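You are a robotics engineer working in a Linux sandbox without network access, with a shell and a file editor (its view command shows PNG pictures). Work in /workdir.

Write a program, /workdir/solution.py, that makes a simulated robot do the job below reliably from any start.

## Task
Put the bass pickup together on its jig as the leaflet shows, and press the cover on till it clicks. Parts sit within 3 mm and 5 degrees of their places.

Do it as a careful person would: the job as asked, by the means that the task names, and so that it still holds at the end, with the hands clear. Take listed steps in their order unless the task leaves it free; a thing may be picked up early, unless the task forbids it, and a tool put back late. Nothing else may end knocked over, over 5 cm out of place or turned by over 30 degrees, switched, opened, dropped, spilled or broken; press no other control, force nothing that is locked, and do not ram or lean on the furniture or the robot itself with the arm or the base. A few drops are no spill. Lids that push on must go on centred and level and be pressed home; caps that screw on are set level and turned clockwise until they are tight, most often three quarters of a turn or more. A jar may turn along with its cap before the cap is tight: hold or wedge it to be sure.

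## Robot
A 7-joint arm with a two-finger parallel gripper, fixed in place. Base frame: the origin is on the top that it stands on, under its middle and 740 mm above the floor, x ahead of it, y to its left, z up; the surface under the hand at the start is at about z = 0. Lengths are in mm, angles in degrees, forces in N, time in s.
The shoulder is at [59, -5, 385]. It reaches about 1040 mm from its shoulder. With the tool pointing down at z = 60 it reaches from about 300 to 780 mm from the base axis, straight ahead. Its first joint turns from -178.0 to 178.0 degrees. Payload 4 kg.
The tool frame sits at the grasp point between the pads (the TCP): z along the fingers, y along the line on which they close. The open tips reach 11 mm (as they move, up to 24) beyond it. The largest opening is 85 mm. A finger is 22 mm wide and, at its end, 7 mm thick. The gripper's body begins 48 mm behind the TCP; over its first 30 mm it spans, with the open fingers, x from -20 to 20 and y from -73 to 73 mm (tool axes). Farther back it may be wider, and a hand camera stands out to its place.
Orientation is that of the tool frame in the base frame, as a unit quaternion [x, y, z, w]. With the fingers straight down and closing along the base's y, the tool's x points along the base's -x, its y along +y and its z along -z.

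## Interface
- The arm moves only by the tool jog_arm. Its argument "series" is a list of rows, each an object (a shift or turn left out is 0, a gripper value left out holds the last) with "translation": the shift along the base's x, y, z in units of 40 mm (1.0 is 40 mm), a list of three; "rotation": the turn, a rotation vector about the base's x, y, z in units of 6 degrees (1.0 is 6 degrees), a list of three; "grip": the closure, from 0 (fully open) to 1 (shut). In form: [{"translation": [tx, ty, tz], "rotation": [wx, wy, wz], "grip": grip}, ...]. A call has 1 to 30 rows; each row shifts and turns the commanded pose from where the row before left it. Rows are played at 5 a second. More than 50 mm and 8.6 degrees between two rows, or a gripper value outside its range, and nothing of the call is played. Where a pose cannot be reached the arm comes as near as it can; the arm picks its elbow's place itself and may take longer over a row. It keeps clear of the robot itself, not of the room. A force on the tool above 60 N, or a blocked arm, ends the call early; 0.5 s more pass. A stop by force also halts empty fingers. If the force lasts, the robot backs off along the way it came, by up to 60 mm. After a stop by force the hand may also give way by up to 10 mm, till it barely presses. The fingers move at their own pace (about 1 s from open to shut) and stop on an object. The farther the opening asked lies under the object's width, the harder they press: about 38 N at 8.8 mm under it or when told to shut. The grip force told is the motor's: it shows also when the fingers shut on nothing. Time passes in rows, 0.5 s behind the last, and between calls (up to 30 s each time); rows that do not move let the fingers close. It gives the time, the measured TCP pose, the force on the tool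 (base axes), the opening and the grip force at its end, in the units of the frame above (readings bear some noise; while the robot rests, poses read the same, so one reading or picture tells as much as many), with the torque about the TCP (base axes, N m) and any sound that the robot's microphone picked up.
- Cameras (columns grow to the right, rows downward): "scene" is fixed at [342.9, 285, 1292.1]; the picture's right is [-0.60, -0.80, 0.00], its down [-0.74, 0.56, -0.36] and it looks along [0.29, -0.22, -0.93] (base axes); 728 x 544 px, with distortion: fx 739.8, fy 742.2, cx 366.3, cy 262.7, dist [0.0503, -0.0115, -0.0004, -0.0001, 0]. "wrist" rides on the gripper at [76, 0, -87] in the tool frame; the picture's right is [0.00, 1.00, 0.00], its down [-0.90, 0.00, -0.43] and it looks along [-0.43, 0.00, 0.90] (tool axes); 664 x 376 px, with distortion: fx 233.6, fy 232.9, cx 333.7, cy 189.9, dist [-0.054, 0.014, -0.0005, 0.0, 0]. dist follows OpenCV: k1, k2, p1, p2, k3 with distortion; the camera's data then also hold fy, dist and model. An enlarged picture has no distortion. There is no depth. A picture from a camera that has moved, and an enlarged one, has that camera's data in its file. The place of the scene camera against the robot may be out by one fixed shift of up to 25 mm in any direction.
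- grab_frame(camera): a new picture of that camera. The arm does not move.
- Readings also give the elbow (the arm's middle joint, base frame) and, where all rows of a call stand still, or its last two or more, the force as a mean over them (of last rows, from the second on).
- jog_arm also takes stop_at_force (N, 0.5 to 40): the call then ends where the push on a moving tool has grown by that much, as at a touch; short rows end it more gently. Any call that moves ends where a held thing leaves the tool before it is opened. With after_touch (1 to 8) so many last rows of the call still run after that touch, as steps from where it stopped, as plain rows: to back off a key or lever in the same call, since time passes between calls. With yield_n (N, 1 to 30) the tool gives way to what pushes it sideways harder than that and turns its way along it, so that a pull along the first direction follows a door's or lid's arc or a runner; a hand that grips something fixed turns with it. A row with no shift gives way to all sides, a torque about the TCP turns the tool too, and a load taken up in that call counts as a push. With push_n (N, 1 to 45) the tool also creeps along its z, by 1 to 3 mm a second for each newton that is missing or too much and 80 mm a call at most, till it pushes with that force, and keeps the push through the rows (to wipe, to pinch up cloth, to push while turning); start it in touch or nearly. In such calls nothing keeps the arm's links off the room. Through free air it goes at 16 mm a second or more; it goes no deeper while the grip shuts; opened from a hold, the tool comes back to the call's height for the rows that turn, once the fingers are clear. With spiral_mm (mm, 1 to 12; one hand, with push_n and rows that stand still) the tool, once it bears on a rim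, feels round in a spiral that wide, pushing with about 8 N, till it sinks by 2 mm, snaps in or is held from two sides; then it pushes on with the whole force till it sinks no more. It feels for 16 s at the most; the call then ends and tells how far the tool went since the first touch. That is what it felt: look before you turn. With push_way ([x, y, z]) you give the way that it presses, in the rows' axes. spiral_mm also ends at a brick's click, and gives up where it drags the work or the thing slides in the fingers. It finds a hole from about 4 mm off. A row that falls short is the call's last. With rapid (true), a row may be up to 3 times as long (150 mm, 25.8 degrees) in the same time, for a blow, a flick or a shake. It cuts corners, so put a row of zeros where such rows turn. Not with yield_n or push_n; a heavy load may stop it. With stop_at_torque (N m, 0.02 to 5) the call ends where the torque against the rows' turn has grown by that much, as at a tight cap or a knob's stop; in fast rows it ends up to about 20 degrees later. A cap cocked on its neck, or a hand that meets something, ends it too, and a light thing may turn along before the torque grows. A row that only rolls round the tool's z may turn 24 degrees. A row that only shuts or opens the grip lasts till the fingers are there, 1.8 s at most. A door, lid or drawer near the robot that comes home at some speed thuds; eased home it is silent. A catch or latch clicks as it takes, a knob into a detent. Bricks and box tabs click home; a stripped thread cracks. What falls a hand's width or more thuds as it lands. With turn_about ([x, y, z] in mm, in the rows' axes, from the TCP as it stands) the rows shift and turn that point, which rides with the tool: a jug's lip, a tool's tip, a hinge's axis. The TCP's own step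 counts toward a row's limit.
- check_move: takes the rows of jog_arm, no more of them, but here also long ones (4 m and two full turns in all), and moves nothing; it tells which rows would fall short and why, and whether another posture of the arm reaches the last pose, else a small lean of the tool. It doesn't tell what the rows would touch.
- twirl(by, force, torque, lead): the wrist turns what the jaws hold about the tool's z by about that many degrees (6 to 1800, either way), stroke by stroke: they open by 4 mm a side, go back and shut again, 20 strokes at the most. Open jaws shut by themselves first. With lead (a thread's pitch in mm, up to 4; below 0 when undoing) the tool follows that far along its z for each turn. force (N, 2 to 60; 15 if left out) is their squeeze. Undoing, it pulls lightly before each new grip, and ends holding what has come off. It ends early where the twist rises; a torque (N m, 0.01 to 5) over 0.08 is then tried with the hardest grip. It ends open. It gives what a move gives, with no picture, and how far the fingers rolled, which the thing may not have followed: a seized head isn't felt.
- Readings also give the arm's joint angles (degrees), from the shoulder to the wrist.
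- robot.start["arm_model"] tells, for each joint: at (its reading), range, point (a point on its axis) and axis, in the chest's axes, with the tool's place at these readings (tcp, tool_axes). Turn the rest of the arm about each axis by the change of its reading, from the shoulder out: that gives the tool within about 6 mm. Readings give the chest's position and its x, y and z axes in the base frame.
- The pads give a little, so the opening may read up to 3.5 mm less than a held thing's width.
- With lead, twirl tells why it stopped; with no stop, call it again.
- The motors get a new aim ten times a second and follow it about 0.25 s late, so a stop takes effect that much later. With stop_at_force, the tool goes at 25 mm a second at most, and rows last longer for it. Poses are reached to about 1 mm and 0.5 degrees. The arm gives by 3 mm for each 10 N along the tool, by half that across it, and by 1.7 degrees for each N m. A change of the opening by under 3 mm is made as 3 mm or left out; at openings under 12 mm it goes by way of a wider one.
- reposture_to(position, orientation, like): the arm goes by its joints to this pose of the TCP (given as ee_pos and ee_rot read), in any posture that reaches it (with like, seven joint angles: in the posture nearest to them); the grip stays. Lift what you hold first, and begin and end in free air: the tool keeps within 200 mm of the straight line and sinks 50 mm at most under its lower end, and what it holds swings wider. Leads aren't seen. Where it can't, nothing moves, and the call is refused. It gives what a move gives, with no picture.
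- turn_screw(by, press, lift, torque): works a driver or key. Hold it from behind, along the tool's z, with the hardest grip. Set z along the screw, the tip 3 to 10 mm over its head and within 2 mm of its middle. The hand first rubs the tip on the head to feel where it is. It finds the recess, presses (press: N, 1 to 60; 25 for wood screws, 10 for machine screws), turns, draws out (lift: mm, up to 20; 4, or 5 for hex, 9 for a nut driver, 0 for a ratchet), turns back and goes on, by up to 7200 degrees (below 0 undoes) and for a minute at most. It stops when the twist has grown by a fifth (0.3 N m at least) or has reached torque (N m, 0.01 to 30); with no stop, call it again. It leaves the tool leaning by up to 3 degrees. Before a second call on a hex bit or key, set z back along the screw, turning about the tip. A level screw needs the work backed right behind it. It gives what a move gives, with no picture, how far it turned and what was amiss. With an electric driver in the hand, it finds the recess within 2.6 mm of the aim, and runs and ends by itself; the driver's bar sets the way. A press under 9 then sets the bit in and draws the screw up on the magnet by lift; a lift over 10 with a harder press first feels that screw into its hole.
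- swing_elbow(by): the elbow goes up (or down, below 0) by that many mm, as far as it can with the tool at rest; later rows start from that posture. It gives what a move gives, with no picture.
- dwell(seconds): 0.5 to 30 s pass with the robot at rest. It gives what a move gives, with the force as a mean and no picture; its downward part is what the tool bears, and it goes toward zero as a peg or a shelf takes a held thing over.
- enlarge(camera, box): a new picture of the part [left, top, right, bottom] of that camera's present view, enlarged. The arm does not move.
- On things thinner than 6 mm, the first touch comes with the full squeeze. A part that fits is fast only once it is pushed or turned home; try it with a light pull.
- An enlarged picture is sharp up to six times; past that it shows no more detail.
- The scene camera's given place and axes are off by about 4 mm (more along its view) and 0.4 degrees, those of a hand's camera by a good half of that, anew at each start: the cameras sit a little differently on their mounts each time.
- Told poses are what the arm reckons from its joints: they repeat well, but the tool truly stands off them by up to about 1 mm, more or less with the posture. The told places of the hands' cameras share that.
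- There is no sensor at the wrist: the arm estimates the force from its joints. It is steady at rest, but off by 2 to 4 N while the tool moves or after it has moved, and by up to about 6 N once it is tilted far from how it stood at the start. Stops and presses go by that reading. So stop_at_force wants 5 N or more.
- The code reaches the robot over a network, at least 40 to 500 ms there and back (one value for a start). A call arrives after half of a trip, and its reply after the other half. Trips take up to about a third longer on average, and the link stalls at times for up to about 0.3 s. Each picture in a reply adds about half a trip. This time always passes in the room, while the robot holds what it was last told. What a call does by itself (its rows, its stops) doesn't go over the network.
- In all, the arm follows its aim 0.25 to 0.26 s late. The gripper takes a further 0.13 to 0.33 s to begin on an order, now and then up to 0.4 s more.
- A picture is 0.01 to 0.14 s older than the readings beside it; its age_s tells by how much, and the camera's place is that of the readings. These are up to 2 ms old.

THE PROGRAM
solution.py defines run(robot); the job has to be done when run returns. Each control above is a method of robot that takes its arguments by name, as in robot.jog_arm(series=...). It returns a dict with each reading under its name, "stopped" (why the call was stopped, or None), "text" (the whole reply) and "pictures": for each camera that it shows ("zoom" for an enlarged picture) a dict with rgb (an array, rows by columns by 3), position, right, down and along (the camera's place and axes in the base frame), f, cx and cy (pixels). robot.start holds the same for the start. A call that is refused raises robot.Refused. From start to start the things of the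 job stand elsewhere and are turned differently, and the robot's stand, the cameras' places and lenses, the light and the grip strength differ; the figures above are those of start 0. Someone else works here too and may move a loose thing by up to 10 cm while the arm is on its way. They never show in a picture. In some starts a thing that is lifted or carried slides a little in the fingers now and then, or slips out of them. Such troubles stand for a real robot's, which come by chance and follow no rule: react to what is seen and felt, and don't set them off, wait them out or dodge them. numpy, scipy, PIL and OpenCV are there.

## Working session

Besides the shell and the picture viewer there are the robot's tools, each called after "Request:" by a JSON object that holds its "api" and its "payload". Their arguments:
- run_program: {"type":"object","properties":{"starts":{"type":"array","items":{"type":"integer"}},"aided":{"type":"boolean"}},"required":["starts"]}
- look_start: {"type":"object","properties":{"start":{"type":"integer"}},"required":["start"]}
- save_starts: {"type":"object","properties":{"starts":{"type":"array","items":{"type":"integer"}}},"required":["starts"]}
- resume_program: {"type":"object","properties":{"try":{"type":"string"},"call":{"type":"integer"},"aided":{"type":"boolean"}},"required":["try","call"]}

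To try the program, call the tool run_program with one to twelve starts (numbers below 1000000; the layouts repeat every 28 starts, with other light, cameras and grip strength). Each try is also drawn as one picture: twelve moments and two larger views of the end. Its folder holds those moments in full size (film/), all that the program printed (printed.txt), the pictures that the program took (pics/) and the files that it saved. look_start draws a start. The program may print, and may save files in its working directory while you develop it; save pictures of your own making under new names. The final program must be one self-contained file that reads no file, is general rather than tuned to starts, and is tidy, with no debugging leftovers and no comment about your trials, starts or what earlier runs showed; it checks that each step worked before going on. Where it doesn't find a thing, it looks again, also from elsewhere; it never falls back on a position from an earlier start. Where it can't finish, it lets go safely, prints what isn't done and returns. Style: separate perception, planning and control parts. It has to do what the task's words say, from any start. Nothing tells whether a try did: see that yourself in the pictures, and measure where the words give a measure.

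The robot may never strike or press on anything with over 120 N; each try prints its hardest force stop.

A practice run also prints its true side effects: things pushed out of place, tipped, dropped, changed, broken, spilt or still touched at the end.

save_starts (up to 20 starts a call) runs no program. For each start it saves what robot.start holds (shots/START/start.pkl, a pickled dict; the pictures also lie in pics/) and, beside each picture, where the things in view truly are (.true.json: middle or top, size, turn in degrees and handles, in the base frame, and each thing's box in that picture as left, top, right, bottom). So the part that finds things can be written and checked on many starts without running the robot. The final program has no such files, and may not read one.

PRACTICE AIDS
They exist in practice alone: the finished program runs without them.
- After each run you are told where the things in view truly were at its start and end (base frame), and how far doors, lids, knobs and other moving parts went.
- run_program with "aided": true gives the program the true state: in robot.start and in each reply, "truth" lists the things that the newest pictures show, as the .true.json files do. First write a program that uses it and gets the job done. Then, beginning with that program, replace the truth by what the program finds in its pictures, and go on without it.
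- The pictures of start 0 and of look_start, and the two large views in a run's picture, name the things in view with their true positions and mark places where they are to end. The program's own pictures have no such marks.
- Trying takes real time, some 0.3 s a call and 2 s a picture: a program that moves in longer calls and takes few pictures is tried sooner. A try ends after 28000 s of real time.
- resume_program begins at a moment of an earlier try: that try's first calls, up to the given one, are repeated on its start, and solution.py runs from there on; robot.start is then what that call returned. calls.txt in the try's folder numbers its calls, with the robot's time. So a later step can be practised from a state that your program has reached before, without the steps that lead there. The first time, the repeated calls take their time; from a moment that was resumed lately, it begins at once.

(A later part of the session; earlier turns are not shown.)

```bash
cd /workdir; cat dev/src/35*.py
```

```text
# ======================================================================================
# Perception: finding things on the table
# ======================================================================================

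LYING_FLAT = (8, 8, 0.7, 0.1, 0.1, 8)
LYING_ANYHOW = (8, 8, 8, 8, 8, 8)
MATERIALS = {JIG: "walnut", REST: "beech", BLOCK: "beech", PLATE: "brass", BAR: "black",
             COIL: "black", COVER: "cream"}
IN_HAND = (0.5, 0.01, 0.02, 0.02, 0.1, 0.03)
GOOD_MATCH = 0.55


class TopView:
    """Pictures joined into one view from straight above, sharp at a chosen height."""

    def __init__(self, views, centre, half_size, cell=2.0):
        self.centre, self.cell = np.asarray(centre, float)[:2], cell
        self.count = 2 * int(half_size / cell) + 1
        self.layers = [(view, np.dstack([view.relative_colours(), view.free_mask()]))
                       for view in views]

    def place(self, cells):
        return (np.asarray(cells) - self.count // 2) * self.cell + self.centre

    def colours_at(self, points):
        """The colours at a grid of points, from the steepest views; zero where none sees."""
        total = np.zeros(points.shape[:-1] + (4,), np.float32)
        for view, layer in self.layers:
            local = view.local(points)
            values = sample(layer, np.clip(view.pixels(local), -2, view.size + 1))
            steepness = (view.eye[2] - points[..., 2]) / np.linalg.norm(local, axis=-1)
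            weight = values[..., 3] * (local[..., 2] > 20) * steepness ** 12
            weight *= (view.focal / view.eye[2]) ** 2
            values[..., 3] = 1.0
            total += values * weight[..., None]
        return total[..., :3] / np.maximum(total[..., 3:], 1e-12)

    def colours(self, height):
        flat = self.place(np.dstack(np.meshgrid(*[np.arange(self.count)] * 2)))
        return self.colours_at(np.dstack([flat, np.full(flat.shape[:2], height)]))

    def share(self, points, *materials):
        colours = self.colours_at(np.asarray(points, float)[None])[0]
        seen = colours.any(axis=1)
        found = sum(likeness(colours[seen], name) for name in materials)
        return float(np.minimum(found, 1).mean()) if seen.any() else 0.0

    def search(self, terms, yaws, count, apart):
        """The best places (score, x, y, yaw) of a pattern of weighted rectangles.

        A term is a map, a weight for its sum over a rectangle, and that rectangle's x and y span.
        """
        size = int(self.count * 1.42) | 1
        best, best_yaw = np.full((2, self.count, self.count), -9.0, np.float32)
        for yaw in yaws:
            warp = cv2.getRotationMatrix2D((self.count // 2,) * 2, yaw, 1.0)
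            warp[:, 2] += (size - self.count) // 2
            turned, score = {}, np.zeros((size, size), np.float32)
            for layer, weight, x_span, y_span in terms:
                if id(layer) not in turned:
                    turned[id(layer)] = cv2.warpAffine(layer, warp, (size, size))
                low, high = np.array([x_span, y_span]).T / self.cell
                kernel = tuple(int(k) | 1 for k in high - low)
                means = cv2.blur(turned[id(layer)], kernel, borderType=cv2.BORDER_CONSTANT)
                score += weight * np.roll(means, -np.round((low + high) / 2).astype(int), (1, 0))
            score = cv2.warpAffine(score, warp, best.shape, flags=cv2.WARP_INVERSE_MAP | 1)
            best_yaw[score > best] = yaw
            best = np.maximum(best, score)
        places = []
        for _ in range(count):
            _, score, _, cell = cv2.minMaxLoc(best)
            places.append((score, *self.place(cell), float(best_yaw[cell[::-1]])))
            cv2.circle(best, cell, int(apart / self.cell), -9.0, -1)
        return places


def rough_places(top, shape, base_height, count):
    """Places where a patch of the shape's colour and size lies on the table."""
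    length, width, height = shape.size
    layer = likeness(top.colours(base_height + height), MATERIALS[shape])
    areas = [(length + 2 * grow) * (width + 2 * grow) for grow in (3, 9)]
    terms = [(layer, weight, (-length / 2 - grow, length / 2 + grow),
              (-width / 2 - grow, width / 2 + grow))
             for weight, grow in ((1.0, -1), (areas[0] / (areas[1] - areas[0]), 3),
                                  (-areas[1] / (areas[1] - areas[0]), 9))]
    around = rectangle(length / 2 + 16, width / 2 + 16, 0, 6.0)[0]
    on_mat = shape in (JIG, REST, BLOCK)
    ground = ("mat",) if on_mat else ("mat", "beech", "walnut", "brass")
    things = [Thing(shape, flat_pose(x, y, base_height, yaw), score)
              for score, x, y, yaw in top.search(terms, range(0, 180, 5), count, width * 0.9)]
    return [thing for thing in things
            if thing.match > 0.25 and top.share(apply(thing.pose, around), *ground) > 0.25]


def views_of(thing, views, limit=3):
    """The views that show most of the thing, the finest first."""
    points = thing.bounds()
    useful = [view for view in views if view.shows(points).mean() > 0.4]
    return sorted(useful, key=lambda view: np.linalg.norm(view.eye - thing.middle) / view.focal)[:limit]


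def along_sight(thing, view, rise):
    """The thing's pose, higher by `rise` but at the same place in the view."""
    sight = view.eye - thing.middle
    return shifted(thing.pose, sight * rise / sight[2])


def other_way_up(thing):
    """A bar that lies on its other side in the same place; other things stay as they are."""
    shape = {BAR: BAR_ON_EDGE, BAR_ON_EDGE: BAR}.get(thing.shape)
    return [Thing(shape, thing.pose)] if shape else []


def turned_like(thing, other):
    """The thing, described from the end at which the other one is."""
    ends = [thing.pose, thing.pose @ spin((0, 0, 180))]
    return Thing(thing.shape, min(ends, key=lambda end: angle_between(end, other.pose)), thing.match)


def leaning_fit(thing, views, reach, hiders=()):
    """Fits a thing that may lean on something, from a spread of slopes."""
    def tipped(start, roll, pitch, shift=0.0):
        centre = pose(thing.shape.size[2] / 2 * EZ)
        return Thing(thing.shape, start @ centre @ pose((shift, 0, 0), turn((roll, pitch, 0))) @ inverse(centre))

    slopes = ((3, 0, 0), (9, 0, -8), (9, 0, 8), (14, 0, -13), (14, 0, 13), (14, 0, 0), (6, 20, 0),
              (6, -20, 0), (12, 0, -24), (12, 0, 24), (-4, 0, -15), (-4, 0, 15), (2, 38, 0), (2, -38, 0))
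    guesses = [tipped(along_sight(thing, views[0], rise), roll, pitch) for rise, roll, pitch in slopes]
    best = best_fit(guesses, views, LYING_ANYHOW, reach, 0.92, hiders=hiders)
    if 0.4 < best.match < 0.92:
        guesses = [tipped(best.pose, 0, pitch, shift) for shift in (0, -5, 5) for pitch in (0, -5, 5)]
        guesses += [tipped(best.pose, roll, 0) for roll in (-14, 14)]
        best = best_fit(guesses, views, LYING_ANYHOW, reach * 0.7, 0.92, hiders=hiders)
    return best


def settle(thing, views, hiders=(), reach=6.0):
    """Fits a roughly placed thing: lying flat if that matches, else leaning on something."""
    views = views_of(thing, views)
    if not views:
        return Thing(thing.shape, thing.pose)
    shifts = [(0, 0), (-10, 0), (10, 0), (0, -10), (0, 10), (-20, 0), (20, 0)]
    guesses = [Thing(thing.shape, thing.pose @ flat_pose(*shift))
               for shift in shifts if np.all(np.abs(shift) < thing.shape.size[:2] / 5)]
    best = best_fit(guesses, views, LYING_FLAT, reach, 0.85, hiders=hiders)
    if thing.shape in (JIG, REST, BLOCK) or best.match > 0.85:
        return best
    for guess in other_way_up(thing):
        other = fit(guess, views, LYING_FLAT, reach, hiders=hiders)
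        best = other if other.match > best.match + 0.08 else best
    if best.match < 0.82:
        leaning = leaning_fit(thing, views, reach, hiders)
        if leaning.match > best.match + 0.12 and leaning.bounds()[:, 2].min() > -4:
            best = leaning
    return best


def plainest(thing, views, hiders=()):
    """A fitted thing as level, or else as only sloping lengthwise, unless it clearly is not."""
    level = levelled(thing.pose)
    slope = -np.degrees(np.arcsin(thing.pose[2, 0]))
    for start, pitch in ((level, 0.01), (level @ spin((0, slope, 0)), 5.0)):
        start = Thing(thing.shape, shifted(start, thing.middle - Thing(thing.shape, start).middle))
        plain = fit(start, views, (3, 3, 3, 0.01, pitch, 3), 1.5, level[:3, :3], hiders)
        slight = np.abs(start.bounds() - thing.bounds()).max() < 1.0
        if plain.match > thing.match - (0.25 if slight else 0.06):
            return plain
    return thing


def fit_in_hand(part, tool, views, overlap, bumped):
    """Fits a held part where it was gripped, or else where it has slid down between the pads.

    After it has bumped into something, it may also have swung round the line between the pads.
    """
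    axes = tool[:3, :3]
    best = fit(part, views, IN_HAND, 2.0, axes)
    if best.match < 0.85 and bumped:
        pinch = pose(part.middle + (part.shape.size[2] - overlap) / 2 * part.pose[:3, 2], axes)
        guesses = [Thing(part.shape, pinch @ spin(swing * EY) @ inverse(pinch) @ part.pose)
                   for swing in (-2, 2, -5, 5, -9, 9)]
        swung = best_fit(guesses, views, (0.5, 0.01, 0.1, 0.02, 1.5, 0.03), 1.5, 0.95, axes)
        best = swung if swung.match > best.match + 0.1 else best
    if best.match < 0.85 and overlap > 6.0:
        guesses = [Thing(part.shape, raised(part.pose, -slide)) for slide in np.arange(1.5, overlap - 1, 1.5)]
        slid = best_fit(guesses, views, (0.05, 0.01, 1.0, 0.02, 0.3, 0.03), 1.5, 0.95, axes)
        best = slid if slid.match > best.match + 0.1 else best
    return best


def overlaps(thing, others):
    """Whether the thing's middle lies in the room that another one takes up."""
    for other in others:
        local = apply(inverse(other.pose), thing.middle)
        low, high = other.shape.blocks[0]
        twin = 8.0 * (thing.kind is other.kind)
        if np.all(local[:2] > low[:2] - 1) and np.all(local < high + (1, 1, 1 + twin)):
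            return True
    return False


def find_things(top, views, shape, wanted, known=(), levels=(0.0,)):
    """Up to `wanted` things of a shape that are not among the known ones, the best first."""
    rough = [thing for level in levels for thing in rough_places(top, shape, level, wanted + 2)]
    parts = [thing for thing in known if thing.shape not in (JIG, REST, BLOCK, PLATE)]
    fitted = []
    for thing in rough:
        if not overlaps(thing, parts + [other for other in fitted if other.match > 0.8]):
            fitted.append(settle(thing, views, solids_of(known)))
    chosen = []
    for thing in sorted(fitted, key=lambda thing: -thing.match):
        if thing.match > GOOD_MATCH and not overlaps(thing, chosen + list(known)):
            chosen.append(thing)
    if shape is REST:
        chosen = [with_rails_placed(top, thing) for thing in chosen]
    return chosen[:wanted]


def with_rails_placed(top, rest):
    """The rest is nearly symmetric; the bars lie on the half that holds the long rails."""
    xs, ys = np.meshgrid(np.arange(-30, 31, 4), np.arange(-62, -8, 3))
    points = np.c_[xs.ravel(), ys.ravel(), np.full(xs.size, RAIL_TOP)]
    turns = [rest.pose, rest.pose @ spin((0, 0, 180))]
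    return Thing(REST, min(turns, key=lambda frame: top.share(apply(frame, points), "beech")),
                 rest.match)


def sheet_scores(top, frames):
    """For many poses of the leaflet: how well its lower edge and its sides part paper from mat.

    One of the sides may be out of sight, or stand against the floor.
    """
    lower = np.outer(np.linspace(-200, 200, 16), EX)
    side = np.outer(np.linspace(8, 130, 16), EY)
    bands = np.array([[edge + 9 * inward, edge - 11 * inward] for edge, inward in
                      ((lower, EY), (side - 210 * EX, EX), (side + 210 * EX, -EX))])
    colours = top.colours_at(np.array([apply(frame, bands.reshape(-1, 3)) for frame in frames]))
    colours = colours.reshape(-1, *bands.shape)
    parted = (likeness(colours[:, :, 0], "paper") * likeness(colours[:, :, 1], "mat")).mean(2)
    return parted[:, 0] * parted[:, 1:].max(1) * (0.8 + 0.2 * parted[:, 1:].min(1))


def find_leaflet(top, views):
    """The leaflet: a white edge on the mat that ends in the sheet's side, as a table's edge does not."""
    colours = top.colours(0.0)
    terms = [(likeness(colours, "paper"), 1.0, (-170, 170), (1, 15)),
             (likeness(colours, "mat"), 1.0, (-170, 170), (-15, -3))]
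    frames = [flat_pose(x, y, 1.0, yaw) @ flat_pose(slide, 0, 0, skew) @ spin(LEAFLET_SLOPE * EX)
              for _, x, y, yaw in top.search(terms, range(0, 360, 3), 16, 90)
              for slide in range(-120, 121, 6) for skew in (-1.5, 1.5)]
    for index in np.argsort(-sheet_scores(top, frames))[:8]:
        leaflet = fit(Thing(LEAFLET, frames[index]), views, (15, 15, 1, 0.3, 0.3, 4), 12.0)
        if leaflet.match > 0.7 and sheet_scores(top, [leaflet.pose])[0] > 0.4:
            return [leaflet]
    return []


def mat_outline(top):
    """The outline of the mat, which covers the table, as far as it is in view."""
    green = (likeness(top.colours(0.0), "mat") > 0.5).astype(np.uint8)
    cells = cv2.findNonZero(cv2.morphologyEx(green, cv2.MORPH_OPEN, np.ones((9, 9), np.uint8)))
    return None if cells is None else cv2.convexHull(top.place(cells).astype(np.float32))


def depth_inside(outline, point):
    return cv2.pointPolygonTest(outline, (float(point[0]), float(point[1])), True)


def open_mat(top, outline, spots):
    """Those of the spots that lie on bare mat, well inside its edges."""
    ring = np.vstack([circle(0, radius, 16)[0] for radius in (20, 45, 70)])
    return [spot for spot in spots if depth_inside(outline, spot) > 85 and top.share(spot + ring, "mat") > 0.6]


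# ======================================================================================
# Perception: pole pieces, which mirror their surroundings but for a bright top
# ======================================================================================

STANDING = (4, 4, 0.6, 0.1, 0.1, 0.1)
SUNK = (3, 3, 3, 0.1, 0.1, 0.1)
GLINT_HEIGHTS = np.arange(6.0, 78.0, 2.0)
FAINT_STREAK, CLEAR_STREAK = 0.3, 0.45


def glint_map(view):
    """How much the small bright patches of a picture stand out, and the pixels where they peak."""
    grain = view.eye[2] / view.focal
    disc = cv2.getStructuringElement(cv2.MORPH_ELLIPSE, (int(15 / grain) | 1,) * 2)
    patches = cv2.morphologyEx(view.shine, cv2.MORPH_TOPHAT, disc)
    patches = cv2.GaussianBlur(patches, (0, 0), 1.6 / grain) * view.free_mask()
    peaks = (patches == cv2.dilate(patches, disc)) & (patches > 0.1)
    return patches, np.argwhere(peaks)[:, ::-1]


def rays_through(view, pixels):
    return np.c_[(pixels - view.centre) / view.focal, np.ones(len(pixels))] @ view.pose[:3, :3].T


def bright_solids(known):
    """The known things that a pole piece does not stand out against, with a margin."""
    solids = [solid for thing in known if thing.kind in (LEAFLET, COVER, POLE) for solid in thing.solids]
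    solids += [solid for thing in known if thing.shape in (JIG, PLATE) for solid in thing.solids[1:]]
    return [(frame, block + [[-2.5], [2.5]]) for frame, block in solids]


def glints(views, known):
    """Points in space that are bright in several views and on no known thing; the likeliest first."""
    solids, bright, maps = solids_of(known), bright_solids(known), [glint_map(view) for view in views]
    found = []
    for index, view in enumerate(views):
        rays = rays_through(view, maps[index][1])
        rays = rays[rays[:, 2] < -0.8 * np.hypot(*rays[:, :2].T)]
        if not len(rays):
            continue
        points = view.eye + rays[:, None] * ((GLINT_HEIGHTS - view.eye[2]) / rays[:, 2:])[..., None]
        flat = points.reshape(-1, 3)
        seen = np.reshape([other.shows(flat, solids) & other.shows(2 * flat - other.eye, bright)
                           for other in views], (len(views), *points.shape[:2]))
        values = np.array([sample(patches, np.clip(other.pixels(other.local(points)), 0, other.size))
                           for other, (patches, _) in zip(views, maps)])
        scores = np.sum(np.sqrt(np.maximum(values, 0)) * seen, 0) / (seen.sum(0) + 1.0)
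        scores = (scores + 0.5 * np.where(seen, values, 9.0).min(0)) * seen[index]
        found += [(row.max(), ray[row.argmax()]) for row, ray in zip(scores, points) if row.max() > 0.25]
    chosen = []
    for score, point in sorted(found, key=lambda entry: -entry[0])[:200]:
        if (all(np.linalg.norm(point - other) > 15 for _, other in chosen)
                and clearance([(pose(point), box(0.1, 0.1, 0.1))], solids, 5.0) > 2.5):
            level = ground_under(point, solids)
            likely = abs(point[2] - level - 25) < 6 or point[2] - level < 12
            chosen.append((score * (1.0 if likely else 0.6) * (0.7 if level else 1.0), point))
    return [point for _, point in sorted(chosen, key=lambda entry: -entry[0])]


def ground_under(point, solids):
    """The height of the highest surface under a point."""
    heights = [0.0]
    for frame, block in solids:
        x, y, z = apply(inverse(frame), point)
        if z > block[1, 2] and np.all(np.clip((x, y), *block[:, :2]) == (x, y)):
            heights.append(apply(frame, (x, y, block[1, 2]))[2])
    return max(heights)


def streak_contrast(views, middles, axes):
    """For many poles on their sides: by how much each is brighter than what is round it."""
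    along = np.linspace(-10, 10, 5)[:, None] * axes[:, None]
    contrasts = []
    for view in views:
        sight = unit(view.eye - middles)
        side = unit(np.cross(axes, sight))[:, None]
        lit = unit(np.cross(axes, np.cross(sight + EZ, axes)))
        crest, line = (middles + 3.6 * lit)[:, None], middles[:, None] + along
        tip = 14.5 * axes[:, None] + np.linspace(-1.5, 1.5, 5)[:, None] * side
        points = np.concatenate([crest + along - 1.2 * side, crest + along + 1.2 * side,
                                 line - 5.2 * side, line + 5.2 * side, crest - tip, crest + tip], axis=1)
        pixels = np.clip(view.pixels(view.local(points)), 0, view.size)
        values = sample(view.shine, pixels).reshape(-1, 6, 5)
        bright, dark = values[:, :2].mean(1), values[:, 2:].mean(2)
        contrasts.append(0.7 * (bright.min(1) - dark.max(1)) + 0.3 * (bright.mean(1) - dark.mean(1)))
    return np.mean(contrasts, axis=0)


def lying_pole(middle, views, rise, slope):
    """The pole on its side that shows best near a point, within some rise and slope."""
    random = np.random.default_rng(0)
    limits = np.array([13, 13, rise, 90, slope])
    trials = random.uniform(-1, 1, (4000, 5)) * limits
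    for spread in 0.12 * 0.6 ** np.arange(6):
        yaw, pitch = np.radians(trials[:, 3:].T)
        axes = np.c_[np.cos(yaw) * np.cos(pitch), np.sin(yaw) * np.cos(pitch), -np.sin(pitch)]
        contrasts = streak_contrast(views, middle + trials[:, :3], axes)
        best = trials[np.argsort(-contrasts)[:20]]
        trials = np.vstack([best, np.repeat(best, 60, 0) + random.normal(0, spread, (1200, 5)) * limits])
    frame = flat_pose(*middle + best[0, :3], best[0, 3]) @ spin(best[0, 4] * EY) @ pose(-POLE_RADIUS * EZ)
    return Thing(LYING_POLE, frame, contrasts.max())


def bare_mat_round(pole, view, solids):
    """The least share of mat on any side of a fallen pole; a streak on a larger thing has little."""
    colours, frame, shares = view.relative_colours(), levelled(pole.pose, 0.0), [1.0]
    ends = np.array(list(itertools.product((21, 23, 25), (-3, 0, 3), (0,))))
    sides = np.array(list(itertools.product((-10, -5, 0, 5, 10), (10, 13), (0,))))
    for patch in (ends, -ends, sides, -sides):
        points = apply(frame, patch)
        points = points[view.shows(points, solids + pole.solids)]
        if len(points) > 3:
            shares.append(likeness(sample(colours, view.pixels(view.local(points))), "mat").mean())
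    return float(min(shares))


def standing_pole(glint, level, views, solids):
    """The upright pole piece that fits best under a point, or under a glint close to it."""
    patches, peaks = glint_map(views[-1])
    rays = rays_through(views[-1], peaks[np.argsort(-patches[peaks[:, 1], peaks[:, 0]])[:4]])
    tops = views[-1].eye + rays * (level + POLE_LENGTH - views[-1].eye[2]) / rays[:, 2:]
    tops = [glint] + [top for top in tops if np.hypot(*(top - glint)[:2]) < 18]
    guesses = [Thing(POLE, flat_pose(*top[:2], level)) for top in tops]
    return best_fit(guesses, views, STANDING, 4.0, 0.7, hiders=solids)


def find_pole(glint, views, solids):
    """The pole piece, standing or fallen, whose bright top is near a point; or None."""
    level, under_top = ground_under(glint, solids), glint[2] - POLE_LENGTH
    pole = standing_pole(glint, level, views, solids)
    if pole.match > GOOD_MATCH + 0.05 * (under_top < level - 9):
        return pole
    pole = lying_pole(np.append(glint[:2], level + POLE_RADIUS), views, 0.0, 0.0)
    if len(views) > 1:
        leaning = lying_pole(glint - POLE_RADIUS * EZ, views, 9.0, 60.0)
        if (leaning.match > 1.4 * pole.match and tilt_of(leaning.pose) > 15
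                and abs(clearance(leaning.solids, solids + [TABLE])) < 3):
            pole = leaning
    if pole.match < CLEAR_STREAK + 0.1 and under_top > -4:
        sunk = fit(Thing(POLE, flat_pose(*glint[:2], under_top)), views, SUNK, 4.0, hiders=solids)
        if sunk.match > 0.68:
            return sunk
    if pole.match > FAINT_STREAK and (level > 0 or bare_mat_round(pole, views[-1], solids) > 0.4):
        return pole
    return None
```

```bash
cd /workdir; cat dev/src/40*.py dev/src/50*.py dev/src/60*.py
```

```text
# ======================================================================================
# Perception: the hand's camera
# ======================================================================================

class Eyes:
    """Takes pictures with the hand's camera."""

    def __init__(self, robot, arm):
        self.robot, self.arm = robot, arm
        self.lens = View(robot.grab_frame(camera="wrist")["pictures"]["wrist"])
        self.told_mount = self.mount = inverse(arm.tool) @ self.lens.pose

    def _view(self, picture):
        view = View(picture)
        view.tool = pose(self.arm.tool[:3, 3], (view.pose @ inverse(self.told_mount))[:3, :3])
        view.pose = view.tool @ self.mount
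        view.hiders = [(view.tool, block) for block in finger_blocks(self.arm.gap)]
        return view

    def calibrate(self):
        """Finds how the camera truly sits on the hand from a picture of the open pads."""
        span = box(14, self.arm.gap / 2 + 12, (-32, 18))
        view = self.close(apply(self.arm.tool, corners(span)))
        view.pose, view.hiders = self.told_mount, []
        pads, fits = pads_shape(self.arm.gap), []
        for shift in itertools.product((0, -3.5, 3.5), repeat=3):
            motion, match = fit_motion([Thing(pads, pose(shift))], [view], (9, 9, 9, 2, 2, 2),
                                       2.5, pivot=view.eye + shift)
            fits.append((match, motion @ pose(shift)))
            if match > 0.9:
                break
        match, motion = max(fits, key=lambda entry: entry[0])
        self.mount = inverse(motion) @ self.told_mount
        return match

    def wide(self):
        return self._view(self.robot.grab_frame(camera="wrist")["pictures"]["wrist"])

    def _pixels(self, points):
        camera = self.arm.tool @ self.mount
        return self.lens.pixels(apply(inverse(camera), points))

    def faces(self, point):
        """Whether a point is near, well inside the picture and not behind the fingers."""
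        local, eye = apply(inverse(self.arm.tool), point[None]), self.mount[:3, 3]
        hidden = any(crosses(block + [[-8.0], [8.0]], local, eye)[0]
                     for block in finger_blocks(self.arm.gap))
        sight = apply(self.arm.tool, eye) - point
        return (not hidden and self.lens.contains(self._pixels(point[None]), 35)[0]
                and np.linalg.norm(sight) < 360 and 12 < np.degrees(np.arccos(unit(sight)[2])) < 45)

    def close(self, points):
        """An enlarged picture of the part of the view that holds the points."""
        pixels, size = self._pixels(points), self.lens.size - 1
        low, high = np.clip(pixels.min(0), 0, size), np.clip(pixels.max(0), 0, size)
        half = size / 2 * max(((high - low) / size).max(), 1 / 6)
        middle = np.clip((low + high) / 2, half, size - half)
        frame = [int(round(value)) for value in (*(middle - half), *(middle + half))]
        return self._view(self.robot.enlarge(camera="wrist", box=frame)["pictures"]["zoom"])


# ======================================================================================
# Planning: room, reach and paths
# ======================================================================================

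SHOULDER = np.array([60.0, 0.0, 385.0])
HAND_LENGTH = 309.5
NEAREST_WRIST, FARTHEST_WRIST = 250.0, 721.0
MOST_TWIST = 140.0
DOWN = np.diag([1.0, -1.0, -1.0])
TABLE = (np.eye(4), box(2000, 2000, (-100, 0)))
CLUTTER = (np.eye(4), box(2000, 2000, (-100, POLE_LENGTH)))   # where a loose thing may stand unseen


def packed(solids):
    """Middles, axes and half sizes of boxes."""
    frames, blocks = (np.array(values) for values in zip(*solids))
    axes = frames[:, :3, :3].transpose(0, 2, 1)
    middles = frames[:, :3, 3] + np.einsum("ni,nij->nj", blocks.mean(1), axes)
    return middles, axes, (blocks[:, 1] - blocks[:, 0]) / 2


def clearance(ours, theirs, enough=40.0):
    """The least room between two sets of boxes, by separating axes; negative if they meet."""
    if not ours or not theirs:
        return enough
    (middle_a, axes_a, half_a), (middle_b, axes_b, half_b) = packed(ours), packed(theirs)
    apart = middle_a[:, None] - middle_b
    outside = np.maximum(np.abs(np.einsum("abj,bij->abi", apart, axes_b)) - half_b, 0)
    a, b = np.nonzero(np.linalg.norm(outside, axis=2)
                      < np.linalg.norm(half_a, axis=1)[:, None] + enough)
    if not len(a):
        return enough
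    crossed = np.cross(axes_a[a][:, :, None], axes_b[b][:, None]).reshape(-1, 9, 3)
    ways = np.concatenate([axes_a[a], axes_b[b], crossed], axis=1)
    usable = np.linalg.norm(ways, axis=2) > 1e-3
    ways = unit(ways)
    room = np.abs(dot(ways, apart[a, b][:, None]))
    for axes, half in ((axes_a[a], half_a[a]), (axes_b[b], half_b[b])):
        room -= dot(np.abs(ways @ axes.transpose(0, 2, 1)), half[:, None])
    return float(min(np.where(usable, room, -np.inf).max(1).min(), enough))


def swept(load, poses):
    """The boxes of a load, given in the tool frame, at each of the tool's poses."""
    return [(tool @ frame, block) for tool in poses for frame, block in load]


def hand_load(gap):
    return [(np.eye(4), block) for block in hand_blocks(gap)]


def polar(tool):
    """A tool pose as radius, bearing, height, twist against the bearing, roll and pitch."""
    offset, pointing = tool[:3, 3] - SHOULDER, tool[:3, 2]
    swing = unit(np.cross(pointing, -EZ)) * np.degrees(np.arccos(np.clip(-pointing[2], -1, 1)))
    upright = turn(swing) @ tool[:3, :3]
    roll, pitch, _ = turn_vector(upright.T @ tool[:3, :3])
    return np.array([np.hypot(*offset[:2]), heading(offset), tool[2, 3],
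                     wrap(heading(upright[:, 0]) - heading(offset)), roll, pitch])


def from_polar(radius, bearing, height, twist=0.0, roll=0.0, pitch=0.0):
    x, y, _ = SHOULDER + turn((0, 0, bearing))[:, 0] * radius
    return pose((x, y, height), turn((0, 0, bearing + twist)) @ DOWN @ turn((roll, pitch, 0)))


def in_reach(tool):
    wrist = apply(tool, -HAND_LENGTH * EZ) - SHOULDER
    return (np.hypot(*wrist[:2]) > NEAREST_WRIST and np.linalg.norm(wrist) < FARTHEST_WRIST
            and abs(polar(tool)[3]) < MOST_TWIST)


def raised_clear(tool, load, solids, room=20.0):
    """The pose, as much higher as the load needs to be clear of everything."""
    while tool[2, 3] < 420:
        lack = room - clearance(swept(load, [tool]), solids, room)
        if lack <= 0:
            break
        tool = raised(tool, max(lack, 3.0))
    return tool


def route(start, goal, load, solids, room=14.0):
    """Poses that lead round the base to the goal in one arch, no higher than is needed."""
    ends = np.array([polar(start), polar(goal)])
    change = np.abs(ends[1] - ends[0])
    steps = int(max(distance(start, goal) / 14, (change[1] + change[3:].max()) / 3.5)) + 1
    stations = np.linspace(*ends, steps + 1)
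    needs = np.array([raised_clear(from_polar(*station), load, solids + [CLUTTER], room)[2, 3]
                      for station in stations])
    lifts = np.pad(needs - stations[:, 2], 1)
    lifts = np.max([lifts[:-2], lifts[1:-1], lifts[2:]], axis=0)
    stations[:, 2] += np.minimum(np.maximum.accumulate(lifts), np.maximum.accumulate(lifts[::-1])[::-1])
    poses = [from_polar(*station) for station in stations]
    return poses[:1] + poses + poses[-1:] + [goal]


def viewpoint(point, height):
    """A pose of the tool from which the hand's camera looks down on a point."""
    radius, bearing = polar(pose(point))[:2]
    radius = np.clip(radius + 15, 275, 770)
    return from_polar(radius, bearing, height, pitch=max(radius - 640, 0) / 7)


def side_views(tool, load, solids, reach=55.0):
    """Poses to the left and right of the tool's, from which its camera sees depth."""
    poses = []
    for side in (-1, 1):
        for shift, rise in itertools.product((reach, 0.6 * reach), (5, 20, 35)):
            aside = raised(tool @ pose(side * shift * EY), rise)
            if in_reach(aside) and clearance(swept(load, [aside]), solids) > 14:
                poses.append(aside)
                break
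    return poses


# ======================================================================================
# Planning: grasps
# ======================================================================================

PITCHES = (0, 5, -5, 10, -10, 15, -15, 20, -20, 26, -26)
ACROSS, ENDWISE = (0, 180), (90, 270)
APPROACH = 38.0


@dataclass(frozen=True)
class Grip:
    """A way to hold a kind of part. Heights count from the part's underside."""

    width: float              # between the pads
    openings: tuple           # to come down with, the best first; the last is also for letting go
    tip_heights: tuple        # of the fingertips on the part, the best first
    offsets: tuple            # from the part's middle along the tool's x, the best first
    turns: tuple = ACROSS     # of the hand against the part
    pitches: tuple = PITCHES  # of the hand, about the line on which the pads close
    rolls: tuple = (0,)
    righting: float = 0.0     # the change of pitch that sets a fallen part upright
    sink: float = 0.0         # how much farther the fingertips go, to feel for the ground
    seats: bool = False       # whether it suits the assembly, or only takes the part to a free spot


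SLIGHT, ASKEW = (0, 3, -3, 6, -6), (0, 8, -8, 17, -17)
ALL_ROUND = tuple(range(0, 360, 15))

GRIPS = {
    PLATE: (Grip(KEEPER_WIDTH, (17.4,), (1.7,), (0, -9, 9, -18, 18), seats=True),
            Grip(38.0, (56, 46), (0.8, 2.0), (0, -14, 14, -26, 26), rolls=ASKEW)),
    BAR: (Grip(BAR_WIDTH, (22, 16), (2.8,), (-4, -10, 2), seats=True),
          Grip(BAR_WIDTH, (22, 16), (1.7, 4.6), (0, -14, 14, -26, 26), rolls=ASKEW, sink=1.2),
          Grip(56.0, (70, 62), (2.0, 4.6), (0, -6, 6), ENDWISE)),
    COIL: (Grip(COIL_WIDTH, (52, 44, 39), (1.0, 7.0), (0, -12, 12, -24, 24), rolls=SLIGHT, seats=True),
           Grip(COIL_WIDTH, (46, 39), (3.0, 8.0), (0, -20, 20, -36, 36), rolls=ASKEW)),
    POLE: (Grip(2 * POLE_RADIUS, (26, 16), (14.0, 18.5), (0,), ALL_ROUND, seats=True),
           Grip(2 * POLE_RADIUS, (16,), (18.5, 22.3), (0, -7, 7), ALL_ROUND[::2])),
    COVER: (Grip(COVER_WIDTH, (62, 55, 50), (8.0, 15.0), (0, -10, 10, -22, 22), rolls=SLIGHT, seats=True),
            Grip(COVER_WIDTH, (56, 50), (10.0, 17.0), (0, -22, 22, -40, 40), rolls=ASKEW)),
    BAR_ON_EDGE: (Grip(56.0, (70, 62), (3.2, 4.5), (3,), ENDWISE, (-15, -10, -20), righting=64),
                  Grip(BAR_HEIGHT, (22, 15), (1.5, 5.5), (0, -14, 14, -26, 26), rolls=ASKEW),
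                  Grip(56.0, (70, 62), (2.0, 5.5), (0, -7, 7), ENDWISE)),
    LYING_POLE: (Grip(2 * POLE_RADIUS, (24, 15), (0.7,), (0,), ACROSS, (-30, -34, -27), righting=90, sink=1.8),
                 Grip(2 * POLE_RADIUS, (24, 15), (0.8, 2.3), (0, -9, 9, -16, 16), sink=1.2),
                 Grip(POLE_LENGTH, (40, 32), (0.8, 3.5), (0, -5, 5, -9, 9), ENDWISE)),
}


@dataclass
class Grasp:
    """A way to take a part."""

    part: Thing
    grip: Grip
    hold: np.ndarray      # the tool in the part's frame
    cost: float
    opening: float = 0.0
    end: float = None     # the part's turn against its seat; None if it goes to a free spot first

    def tool(self, height=0.0):
        return self.part.pose @ raised(self.hold, height)

    def held(self, tool):
        """The part in the tool's frame, once the pads have centred it and lined it up."""
        part = Thing(self.part.shape, inverse(tool) @ self.part.pose)
        across = part.pose[:3, :3] @ unit(self.hold[:3, 1] * (1, 1, 0))
        twist = unit(np.cross(across, EY)) * np.degrees(np.arccos(np.clip(across[1], -1, 1)))
        return Thing(part.shape, pose(part.middle * (1, 0, 1), turn(twist)) @ shifted(part.pose, -part.middle))


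def twist_cost(tool):
    return (abs(polar(tool)[3]) / 90) ** 3


def holds(part, grip):
    """The grasps of one grip that are in reach; no corner of a pad on the part is too low."""
    for yaw, height, offset, pitch, roll in itertools.product(
            grip.turns, grip.tip_heights, grip.offsets, grip.pitches, grip.rolls):
        overhang = min(PAD_HALF_WIDTH - PAD_CORNER, part.shape.size[int(grip.turns == ENDWISE)] / 2)
        tip = height + np.abs(np.sin(np.radians([pitch, roll]))) @ (overhang, grip.width / 2)
        hold = (spin((0, 0, yaw)) @ pose((offset, 0, tip), DOWN @ turn((roll, pitch, 0)))
                @ pose(-tip_reach(grip.width) * EZ))
        tool = part.pose @ hold
        if in_reach(tool) and in_reach(raised(tool, 2 * APPROACH)):
            cost = abs(offset - grip.offsets[0]) / 12 + abs(pitch - grip.pitches[0]) / 6 + (pitch < 0) * 0.3
            cost += abs(roll) ** 0.7 + twist_cost(tool) + 2.0 * grip.tip_heights.index(height)
            yield Grasp(part, grip, hold, cost)


def with_room(grasp, solids):
    """Gives the grasp the best opening that has room on its way in; tells whether there is one."""
    way_in, options = [grasp.tool(height) for height in (0, 12, 25, APPROACH)], []
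    room_above = clearance(swept(hand_load(FULL_OPENING), way_in[-1:]), solids, 12.0)
    for rank, opening in enumerate(grasp.grip.openings):
        room = min(clearance(swept(hand_load(opening), way_in), solids, 5.0), room_above)
        if room > 0.4:
            options.append((0.7 * rank + 0.6 * (5.0 - room) + 0.2 * (12.0 - room_above), opening))
    if options:
        grasp.cost, grasp.opening = grasp.cost + min(options)[0], min(options)[1]
    return bool(options)


def best_grasps(options, usable, count=6):
    chosen = []
    for grasp in sorted(options, key=lambda grasp: grasp.cost):
        if len(chosen) >= count and grasp.cost > chosen[count - 1].cost:
            break
        if usable(grasp):
            chosen = sorted(chosen + [grasp], key=lambda grasp: grasp.cost)
    return chosen[:count]


def seating_grasps(part, seat, solids):
    """The ways to take a part straight to its seat, the best first."""
    def usable(grasp):
        held, ends = grasp.held(grasp.tool()), []
        body = [solid for solid in hand_load(grasp.grip.width) if solid[1][1, 2] < -20]
        for end in np.array(ACROSS) - 15 * round(yaw_of(grasp.hold) / 15):
            placed = seat @ spin((0, 0, end)) @ inverse(held.pose)
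            room = clearance(swept(body, [placed]), solids, 12.0) if in_reach(placed) else 0.0
            if room > 0.5:
                ends.append((twist_cost(placed) + 0.2 * (12.0 - room), end))
        if ends:
            grasp.cost, grasp.end = grasp.cost + min(ends)[0], min(ends)[1]
        return bool(ends) and with_room(grasp, solids)

    return best_grasps((grasp for grip in GRIPS[part.shape] if grip.seats for grasp in holds(part, grip)), usable)


def can_take_up(part, solids):
    """Whether the part's first grip is in reach and has room."""
    return any(with_room(grasp, solids) for grasp in holds(part, GRIPS[part.shape][0]))


def parking_pose(held, grip, spots, solids):
    """The tool's pose that sets a held part upright on the first of the spots that suits."""
    upright = held.pose[:3, :3].T @ turn((0, grip.righting, 0))
    upright = turn((0, 0, -heading(upright[:, 1]) - 90)) @ upright
    load = hand_load(grip.openings[0]) + held.solids
    things = [solid for solid in solids if solid is not TABLE]
    for spot, twist in itertools.product(spots, (0, -45, 45, -90, 90)):
        tool = pose(spot, turn((0, 0, polar(pose(spot))[1] + twist)) @ upright)
        tool = shifted(tool, spot - apply(tool, held.middle))
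        lowest = [apply(tool, points)[:, 2].min() for points in (held.bounds(), pad_corners(grip.width))]
        tool = raised(tool, -min(lowest))
        if (in_reach(tool) and in_reach(raised(tool, 2 * APPROACH))
                and clearance(swept(load, [tool]), things, 12.0) >= 12.0
                and clearance(swept(load, [tool]), [TABLE], 1.0) > -1.0
                and (grip.righting or can_take_up(Thing(held.shape, tool @ held.pose), solids))):
            return tool
    return None


def parking_grasps(part, spots, solids):
    """The ways to move a part to a free spot, and to set it upright there if it has fallen."""
    def usable(grasp):
        return with_room(grasp, solids) and parking_pose(
            grasp.held(grasp.tool()), grasp.grip, spots, solids) is not None

    for grip in GRIPS[part.shape]:
        if not grip.seats:
            yield from best_grasps(holds(part, grip), usable, 3)


# ======================================================================================
# Control
# ======================================================================================

class Trouble(Exception):
    """A step did not go as planned."""


class OutOfReach(Trouble):
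    """The arm came as near to a pose as it could."""


class Arm:
    """Moves the tool through poses. It keeps its own account of the commanded pose, since the
    motors reach that only to about a millimetre."""

    def __init__(self, robot):
        self.robot = robot
        self.closure = 0.0
        self.heard_click = False
        self._note(robot.start)
        self.aim = self.tool

    def _note(self, reply):
        self.reply = reply
        self.tool = pose(reply["ee_pos"], Rotation.from_quat(reply["ee_rot"]).as_matrix())
        self.gap = float(reply["finger_gap"])
        sounds = " ".join(line for line in reply["text"].splitlines() if line.startswith("heard"))
        self.heard_click |= "snap" in sounds or "click" in sounds

    def _anchor(self, reply):
        self._note(reply)
        self.aim = self.tool

    def _rows(self, poses, step, swing=8.0):
        rows, last = [], self.aim
        for frame in poses:
            shift = frame[:3, 3] - last[:3, 3]
            vector = turn_vector(frame[:3, :3] @ last[:3, :3].T)
            count = int(max(np.linalg.norm(shift) / step, np.linalg.norm(vector) / swing)) + 1
            rows += [{"translation": (shift / count / 40).tolist(),
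                      "rotation": (vector / count / 6).tolist(), "grip": self.closure}] * count
            last = frame
        return rows

    def can_reach(self, poses):
        rows = self._rows(poses, 1000.0, 90.0)
        return "every row is in reach" in self.robot.check_move(series=rows[:30])["text"]

    def _play(self, poses, step, **options):
        """Plays the way through the poses; tells whether it ran to its end."""
        rows = self._rows(poses + poses[-1:], step)
        for first in range(0, len(rows), 30):
            self._note(self.robot.jog_arm(series=rows[first:first + 30], **options))
            if self.reply["stopped"] or "out of reach" in self.reply["text"]:
                self.aim = self.tool
                if "left the tool" in self.reply["text"]:
                    raise Trouble("the part slipped out of the fingers")
                return False
        self.aim = poses[-1]
        if distance(self.aim, self.tool) > 2.5 or angle_between(self.aim, self.tool) > 1.5:
            self.aim = self.tool
        return True

    def move(self, poses, step=36.0, **options):
        if not self._play(list(poses), step, **options):
            if "out of reach" in self.reply["text"] and not self.reply["stopped"]:
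                raise OutOfReach("a pose was out of reach")
            raise Trouble(f"the arm was stopped on its way ({self.reply['stopped']})")

    def home_in(self, goal, up, play):
        """Comes down to a pose in stages, and takes out the error that each stage shows.

        The motors pass over very small changes, so each correction rides on a longer move.
        """
        lag = np.zeros(3)
        for gains in ((1.0, 0.5), (0.4, 0.4), (0.3, 0.3)):
            self.move([shifted(goal, 7.0 * up - lag) @ spin((0, 0, 1.6))], stop_at_force=15.0)
            for height, gain in zip((3.5, 0.0), gains):
                self.move([shifted(goal, height * up - lag)], stop_at_force=15.0)
                error = self.tool[:3, 3] - goal[:3, 3] - height * up
                lag += gain * error
            if np.linalg.norm(np.cross(error, up)) < play:
                return

    def feel(self, goal, up):
        """Goes slowly down to the goal's level, or till a touch; gives what is left."""
        def left():
            return float((self.tool[:3, 3] - goal[:3, 3]) @ up)

        self._play([shifted(self.aim, -left() * up)], 3.0, stop_at_force=8.0)
        return left()

    def wipe(self, shift, depth):
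        """Slides over what the tool rests on, aiming a little under it, and then lets up."""
        start = pose(self.tool[:3, 3], self.aim[:3, :3])
        self.move([raised(start, -depth), shifted(start, shift - depth * EZ)], step=1.5)
        self.aim = pose(self.tool[:3, 3], self.aim[:3, :3])

    def press(self, force, seconds):
        """Pushes straight down with a set force."""
        rows = [{"grip": self.closure}] * int(5 * seconds)
        self._anchor(self.robot.jog_arm(series=rows, push_n=force, push_way=[0, 0, -1]))

    def rise(self, height):
        self.move([raised(self.aim, height)], step=12.0)

    def open_to(self, gap):
        self.closure = float(np.clip(1 - gap / FULL_OPENING, 0, 1))
        for _ in range(2):
            self._note(self.robot.jog_arm(series=[{"grip": self.closure}]))

    def shut(self):
        self.open_to(0.0)

    def unwind(self):
        """Takes the plain posture, elbow up and wrist untwisted, at about the same place in free air."""
        _, bearing, height = polar(self.aim)[:3]
        for radius, share in itertools.product((450, 410), (1.0, 0.8, 0.6)):
            goal = from_polar(radius, share * bearing, height)
            with contextlib.suppress(self.robot.Refused):
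                self._anchor(self.robot.reposture_to(
                    position=goal[:3, 3].tolist(), like=[float(share * bearing), 15, 0, 95, 0, 70, 0],
                    orientation=Rotation.from_matrix(goal[:3, :3]).as_quat().tolist()))
                return

    def raise_elbow(self):
        if abs(self.reply["joint angles"][2]) > 35:
            self._anchor(self.robot.swing_elbow(by=300))
```

```bash
cd /workdir; cat dev/src/70*.py
```

```text
# ======================================================================================
# The job: what lies where
# ======================================================================================

PARTS = {PLATE: 1, COIL: 1, COVER: 1, BAR: 2, POLE: 4}
HIGH = 390.0
IN_PLAY = (0.3, 0.3, 0.005, 0.001, 0.001, 0.3)


class Bench:
    """Keeps track of the things on the table, and takes the hand among them."""

    def __init__(self, arm, eyes):
        self.arm, self.eyes = arm, eyes
        self.built = []      # the jig and what has been put on it, in order
        self.fixtures = []   # the leaflet and the holders
        self.loose = []      # parts still to be fetched
        self.ghosts = []     # what seemed to be a part and was none at a closer look
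        self.outline = None  # of the mat
        self.mat = []        # places where the bare mat was seen
        self.soundings = 0   # how often the height of the work has been measured

    @property
    def jig(self):
        return self.built[0]

    @property
    def things(self):
        return self.built + self.fixtures + self.loose

    def on_work(self, part):
        x, y, z = apply(inverse(self.jig.pose), part.middle)
        return abs(x) < 75 and abs(y) < 32 and z > JIG_TOP

    def in_area(self, point):
        """Whether a point lies in the part of the table that is laid out for the job."""
        radius, bearing = polar(pose(point))[:2]
        behind_leaflet = apply(inverse(levelled(self.fixtures[0].pose)), point)[1]
        return (180 < radius < 860 and abs(wrap(bearing - polar(self.jig.pose)[1])) < 60
                and behind_leaflet < 150 and depth_inside(self.outline, point) > 4)

    def solids(self, without=None):
        return solids_of(thing for thing in self.things if thing is not without) + [TABLE]

    def go(self, goal, carried=()):
        load = hand_load(self.arm.gap) + list(carried)
        self.arm.raise_elbow()
        way = route(self.arm.aim, goal, load, self.solids(), 9.0 if carried else 14.0)
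        self.arm.move(way, 15.0 if carried else 36.0)

    def go_over(self, goal):
        """Goes to a place to look from, or as near to it as the arm reaches."""
        with contextlib.suppress(OutOfReach):
            self.go(raised_clear(goal, hand_load(self.arm.gap), self.solids()))

    def explore(self):
        self.arm.rise(max(HIGH - self.arm.aim[2, 3], 0))
        bearing = 0.6 * polar(self.arm.aim)[1]
        self.arm.unwind()
        self.go_over(from_polar(480, bearing, HIGH, pitch=10))
        self.eyes.calibrate()
        self._find_jig(bearing)
        self._find_leaflet()
        self.survey()
        self._measure_jig()

    def _find_jig(self, bearing):
        for swing, (radius, pitch) in itertools.product((0, -35, 35, -70, 70), ((480, 10), (520, 26))):
            self.go_over(from_polar(radius, bearing + swing, HIGH, pitch=pitch))
            view = self.eyes.wide()
            self.built = find_things(TopView([view], view.eye, 560, cell=3.0), [view], JIG, 1)
            if self.built:
                return
        raise Trouble("the jig was not found")

    def _find_leaflet(self):
        radius, bearing = polar(self.jig.pose)[:2]
        views = []
        for shift, swing, pitch in ((-120, 0, 10), (0, 0, 26), (-60, 15, 20), (-60, -15, 20), (-240, 0, 5)):
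            self.go_over(from_polar(np.clip(radius + shift, 330, 620), bearing + swing, HIGH, pitch=pitch))
            views.append(self.eyes.wide())
            if len(views) > 1:
                self.fixtures = find_leaflet(TopView(views, self.jig.middle, 450, cell=3.0), views)
            if self.fixtures:
                return
        raise Trouble("the leaflet was not found, so the arm can't keep clear of it")

    def _measure_jig(self):
        for height in (110, 140, 90):
            station = raised_clear(viewpoint(self.jig.middle, height), hand_load(FULL_OPENING), self.solids())
            views = self.look_round(self.jig.bounds(12), station)
            seen = settle(self.jig, views, solids_of(self.things[1:]))
            self.built = [Thing(JIG, levelled(seen.pose), seen.match)]
            if seen.match > 0.7:
                self.measure_work(views, self.jig, [])
                return
        raise Trouble("the jig does not look as it should")

    def missing(self, shape):
        return PARTS[shape] - sum(thing.kind is shape for thing in self.things)

    def free_spots(self, near):
        """Other places on the mat with much room round them, the roomiest and nearest first."""
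        solids = solids_of(self.things)
        spots = [spot for spot in self.mat if np.hypot(*(spot - near)[:2]) > 30]
        rooms = [clearance([(pose(spot), box(1, 1, (0, 30)))], solids, 80.0) for spot in spots]
        costs = [np.linalg.norm(spot - near) / 10 - room for spot, room in zip(spots, rooms)]
        return [spots[index] for index in np.argsort(costs)[:40] if rooms[index] > 30]

    def survey(self):
        """Looks over the whole work area, and again from its sides while a part is missing."""
        bearing = polar(self.jig.pose)[1]
        centre, views = from_polar(540, bearing, 0)[:3, 3], []
        self.ghosts = []
        for swing in (0, -22, 22):
            stations = [viewpoint(from_polar(radius, bearing + swing, 0)[:3, 3], 230)
                        for radius in (260, 410, 560, 710)]
            if distance(self.arm.aim, stations[0]) > distance(self.arm.aim, stations[-1]):
                stations.reverse()
            for station in stations:
                self.go_over(station)
                views.append(self.eyes.wide())
            if swing == 0:
                self.loose = []
                self.fixtures = [thing for thing in self.fixtures
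                                 if thing.shape is LEAFLET or settle(thing, views).match > GOOD_MATCH]
            self._map_mat(TopView(views, centre, 520, cell=2.5), bearing)
            if len(self.built) == 1 and not self.soundings:
                self.built = [settle(self.jig, views)]
            self._find_parts(views, centre, 440, False)
            if not any(self.missing(shape) for shape in PARTS):
                return
        faint = [thing for thing in self.ghosts if thing.match and not overlaps(thing, self.things)]
        self.loose += sorted(faint, key=lambda thing: -thing.match)[:self.missing(POLE)]

    def _map_mat(self, top, bearing):
        self.outline = mat_outline(top)
        if self.outline is None:
            raise Trouble("the mat was not found")
        spots = [from_polar(radius, bearing + aside, 0)[:3, 3]
                 for radius in range(320, 700, 20) for aside in range(-48, 49, 3)]
        self.mat = [spot for spot in open_mat(top, self.outline, spots) if self.in_area(spot)]

    def search(self, place):
        """Looks for what is missing round a place, and then on the whole table."""
        radius, bearing = polar(pose(place))[:2]
        around = place * (1, 1, 0) + corners(box(60, 60, (0, 40)))
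        views = []
        for side in (-1, 1, 0):
            aside = from_polar(radius, bearing + np.degrees(side * 80 / radius), 0)
            self.go_over(viewpoint(aside[:3, 3], 160))
            views += [self.eyes.wide(), self.eyes.close(around)]
        self._find_parts(views, place, 190, True)
        if any(self.missing(shape) for shape in PARTS):
            self.survey()

    def _find_parts(self, views, centre, half_size, after_fall):
        top, work = TopView(views, centre, half_size), TopView(views, self.jig.middle, 130)
        for shape in (REST, BLOCK):
            if not any(thing.shape is shape for thing in self.fixtures):
                self.fixtures += find_things(top, views, shape, 1, self.things)
        tops = {round(thing.bounds()[:, 2].max()) for thing in self.built if thing.shape is not POLE}
        for shape in (PLATE, COIL, COVER, BAR):
            for area, levels in ((top, (RAIL_TOP, 0) if shape is BAR else (0,)), (work, tops)):
                if self.missing(shape):
                    found = find_things(area, views, shape, self.missing(shape),
                                        self.things + self.ghosts, levels)
                    self.loose += [part for part in found if self.in_area(part.middle)]
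        if self.missing(POLE):
            self._find_poles(views, after_fall)

    def _find_poles(self, views, after_fall):
        """Looks closely at one glint after the other until no pole piece is missing.

        Other steel may pass for a fallen one, so that counts at once only where one is expected.
        """
        def new(top, apart):
            return all(np.linalg.norm(top - thing.top) > apart
                       for thing in self.things + self.ghosts if thing.kind is POLE)

        hints = (glint for glint in glints(views, self.things) if self.in_area(glint) and new(glint, 13))
        for glint in itertools.islice(hints, 12):
            if not self.eyes.faces(glint):
                self.go_over(viewpoint(glint, 170))
            view = self.eyes.close(glint + corners(box(22, 22, (-POLE_LENGTH, 4))))
            pole = find_pole(glint, [view], solids_of(self.things))
            if pole and new(pole.top, 8) and (pole.shape is POLE or after_fall and pole.match > CLEAR_STREAK):
                self.loose.append(pole)
            else:
                self.ghosts.append(pole or Thing(POLE, pose(glint - POLE_LENGTH * EZ)))
            if not self.missing(POLE):
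                return

    def screens(self, without=None):
        """What hides edges: the other things, and the pockets, whose rims mislead."""
        pockets = [(thing.pose, box(36, 19, (0, KEEPER_TOP + 0.5)))
                   for thing in self.built if thing.shape is PLATE]
        return solids_of(thing for thing in self.things if thing is not without) + pockets

    def look_round(self, points, tool):
        """Close views of the points from both sides of a pose, and last from the pose itself."""
        sides = side_views(tool, hand_load(self.arm.gap), self.solids())
        views = []
        for station in sorted(sides, key=lambda side: distance(side, self.arm.aim)) + [tool]:
            self.go(station)
            views.append(self.eyes.close(points))
        return views

    def look_again(self, part, tool):
        """Measures a loose part from close by; gives None if it is no longer there."""
        views, others = self.look_round(part.bounds(10), tool), self.screens(without=part)
        if part.kind is POLE:
            seen = find_pole(part.top, views, others)
            if seen is None or seen.shape is LYING_POLE:
                return seen and turned_like(seen, part)
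        else:
            guesses = [part, Thing(part.shape, levelled(part.pose))] + other_way_up(part)
            seen = best_fit(guesses, views, LYING_ANYHOW, 4.0, 0.85, hiders=others)
            if seen.match < 0.7:
                leaning = leaning_fit(seen, views, 4.0, others)
                seen = leaning if leaning.match > seen.match + 0.1 else seen
            seen = plainest(seen, views, others)
        latest = fit(seen, views[-1:], IN_PLAY, 1.0, hiders=others)
        return seen if min(seen.match, latest.match + 0.1) > GOOD_MATCH else None

    def measure_work(self, views, base, hiders):
        """Moves the jig and all that is on it to where close views show them, and then the
        part `base` by the little play that it has."""
        if distance(views[0].pose, views[-1].pose) > 20:
            motion, match = fit_motion(self.built, views, (2, 2, 1.5, 0.001, 0.001, 0.5), 3.0, hiders=hiders)
            if match > 0.4:
                self.soundings += 1
                for thing in self.built:
                    thing.pose = raised(thing.pose, motion[2, 3] / self.soundings)
        motion, match = fit_motion(self.built, views, (2, 2, 0.005, 0.001, 0.001, 0.5), 3.0, hiders=hiders)
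        if match < 0.4:
            return
        for thing in self.built:
            thing.pose = motion @ thing.pose
        if base is not self.jig:
            others = solids_of(thing for thing in self.built if thing is not base)
            motion, match = fit_motion([base], views, IN_PLAY, 1.0, hiders=hiders + others)
            if match > GOOD_MATCH:
                for thing in self.built[self.built.index(base):]:
                    thing.pose = motion @ thing.pose
```

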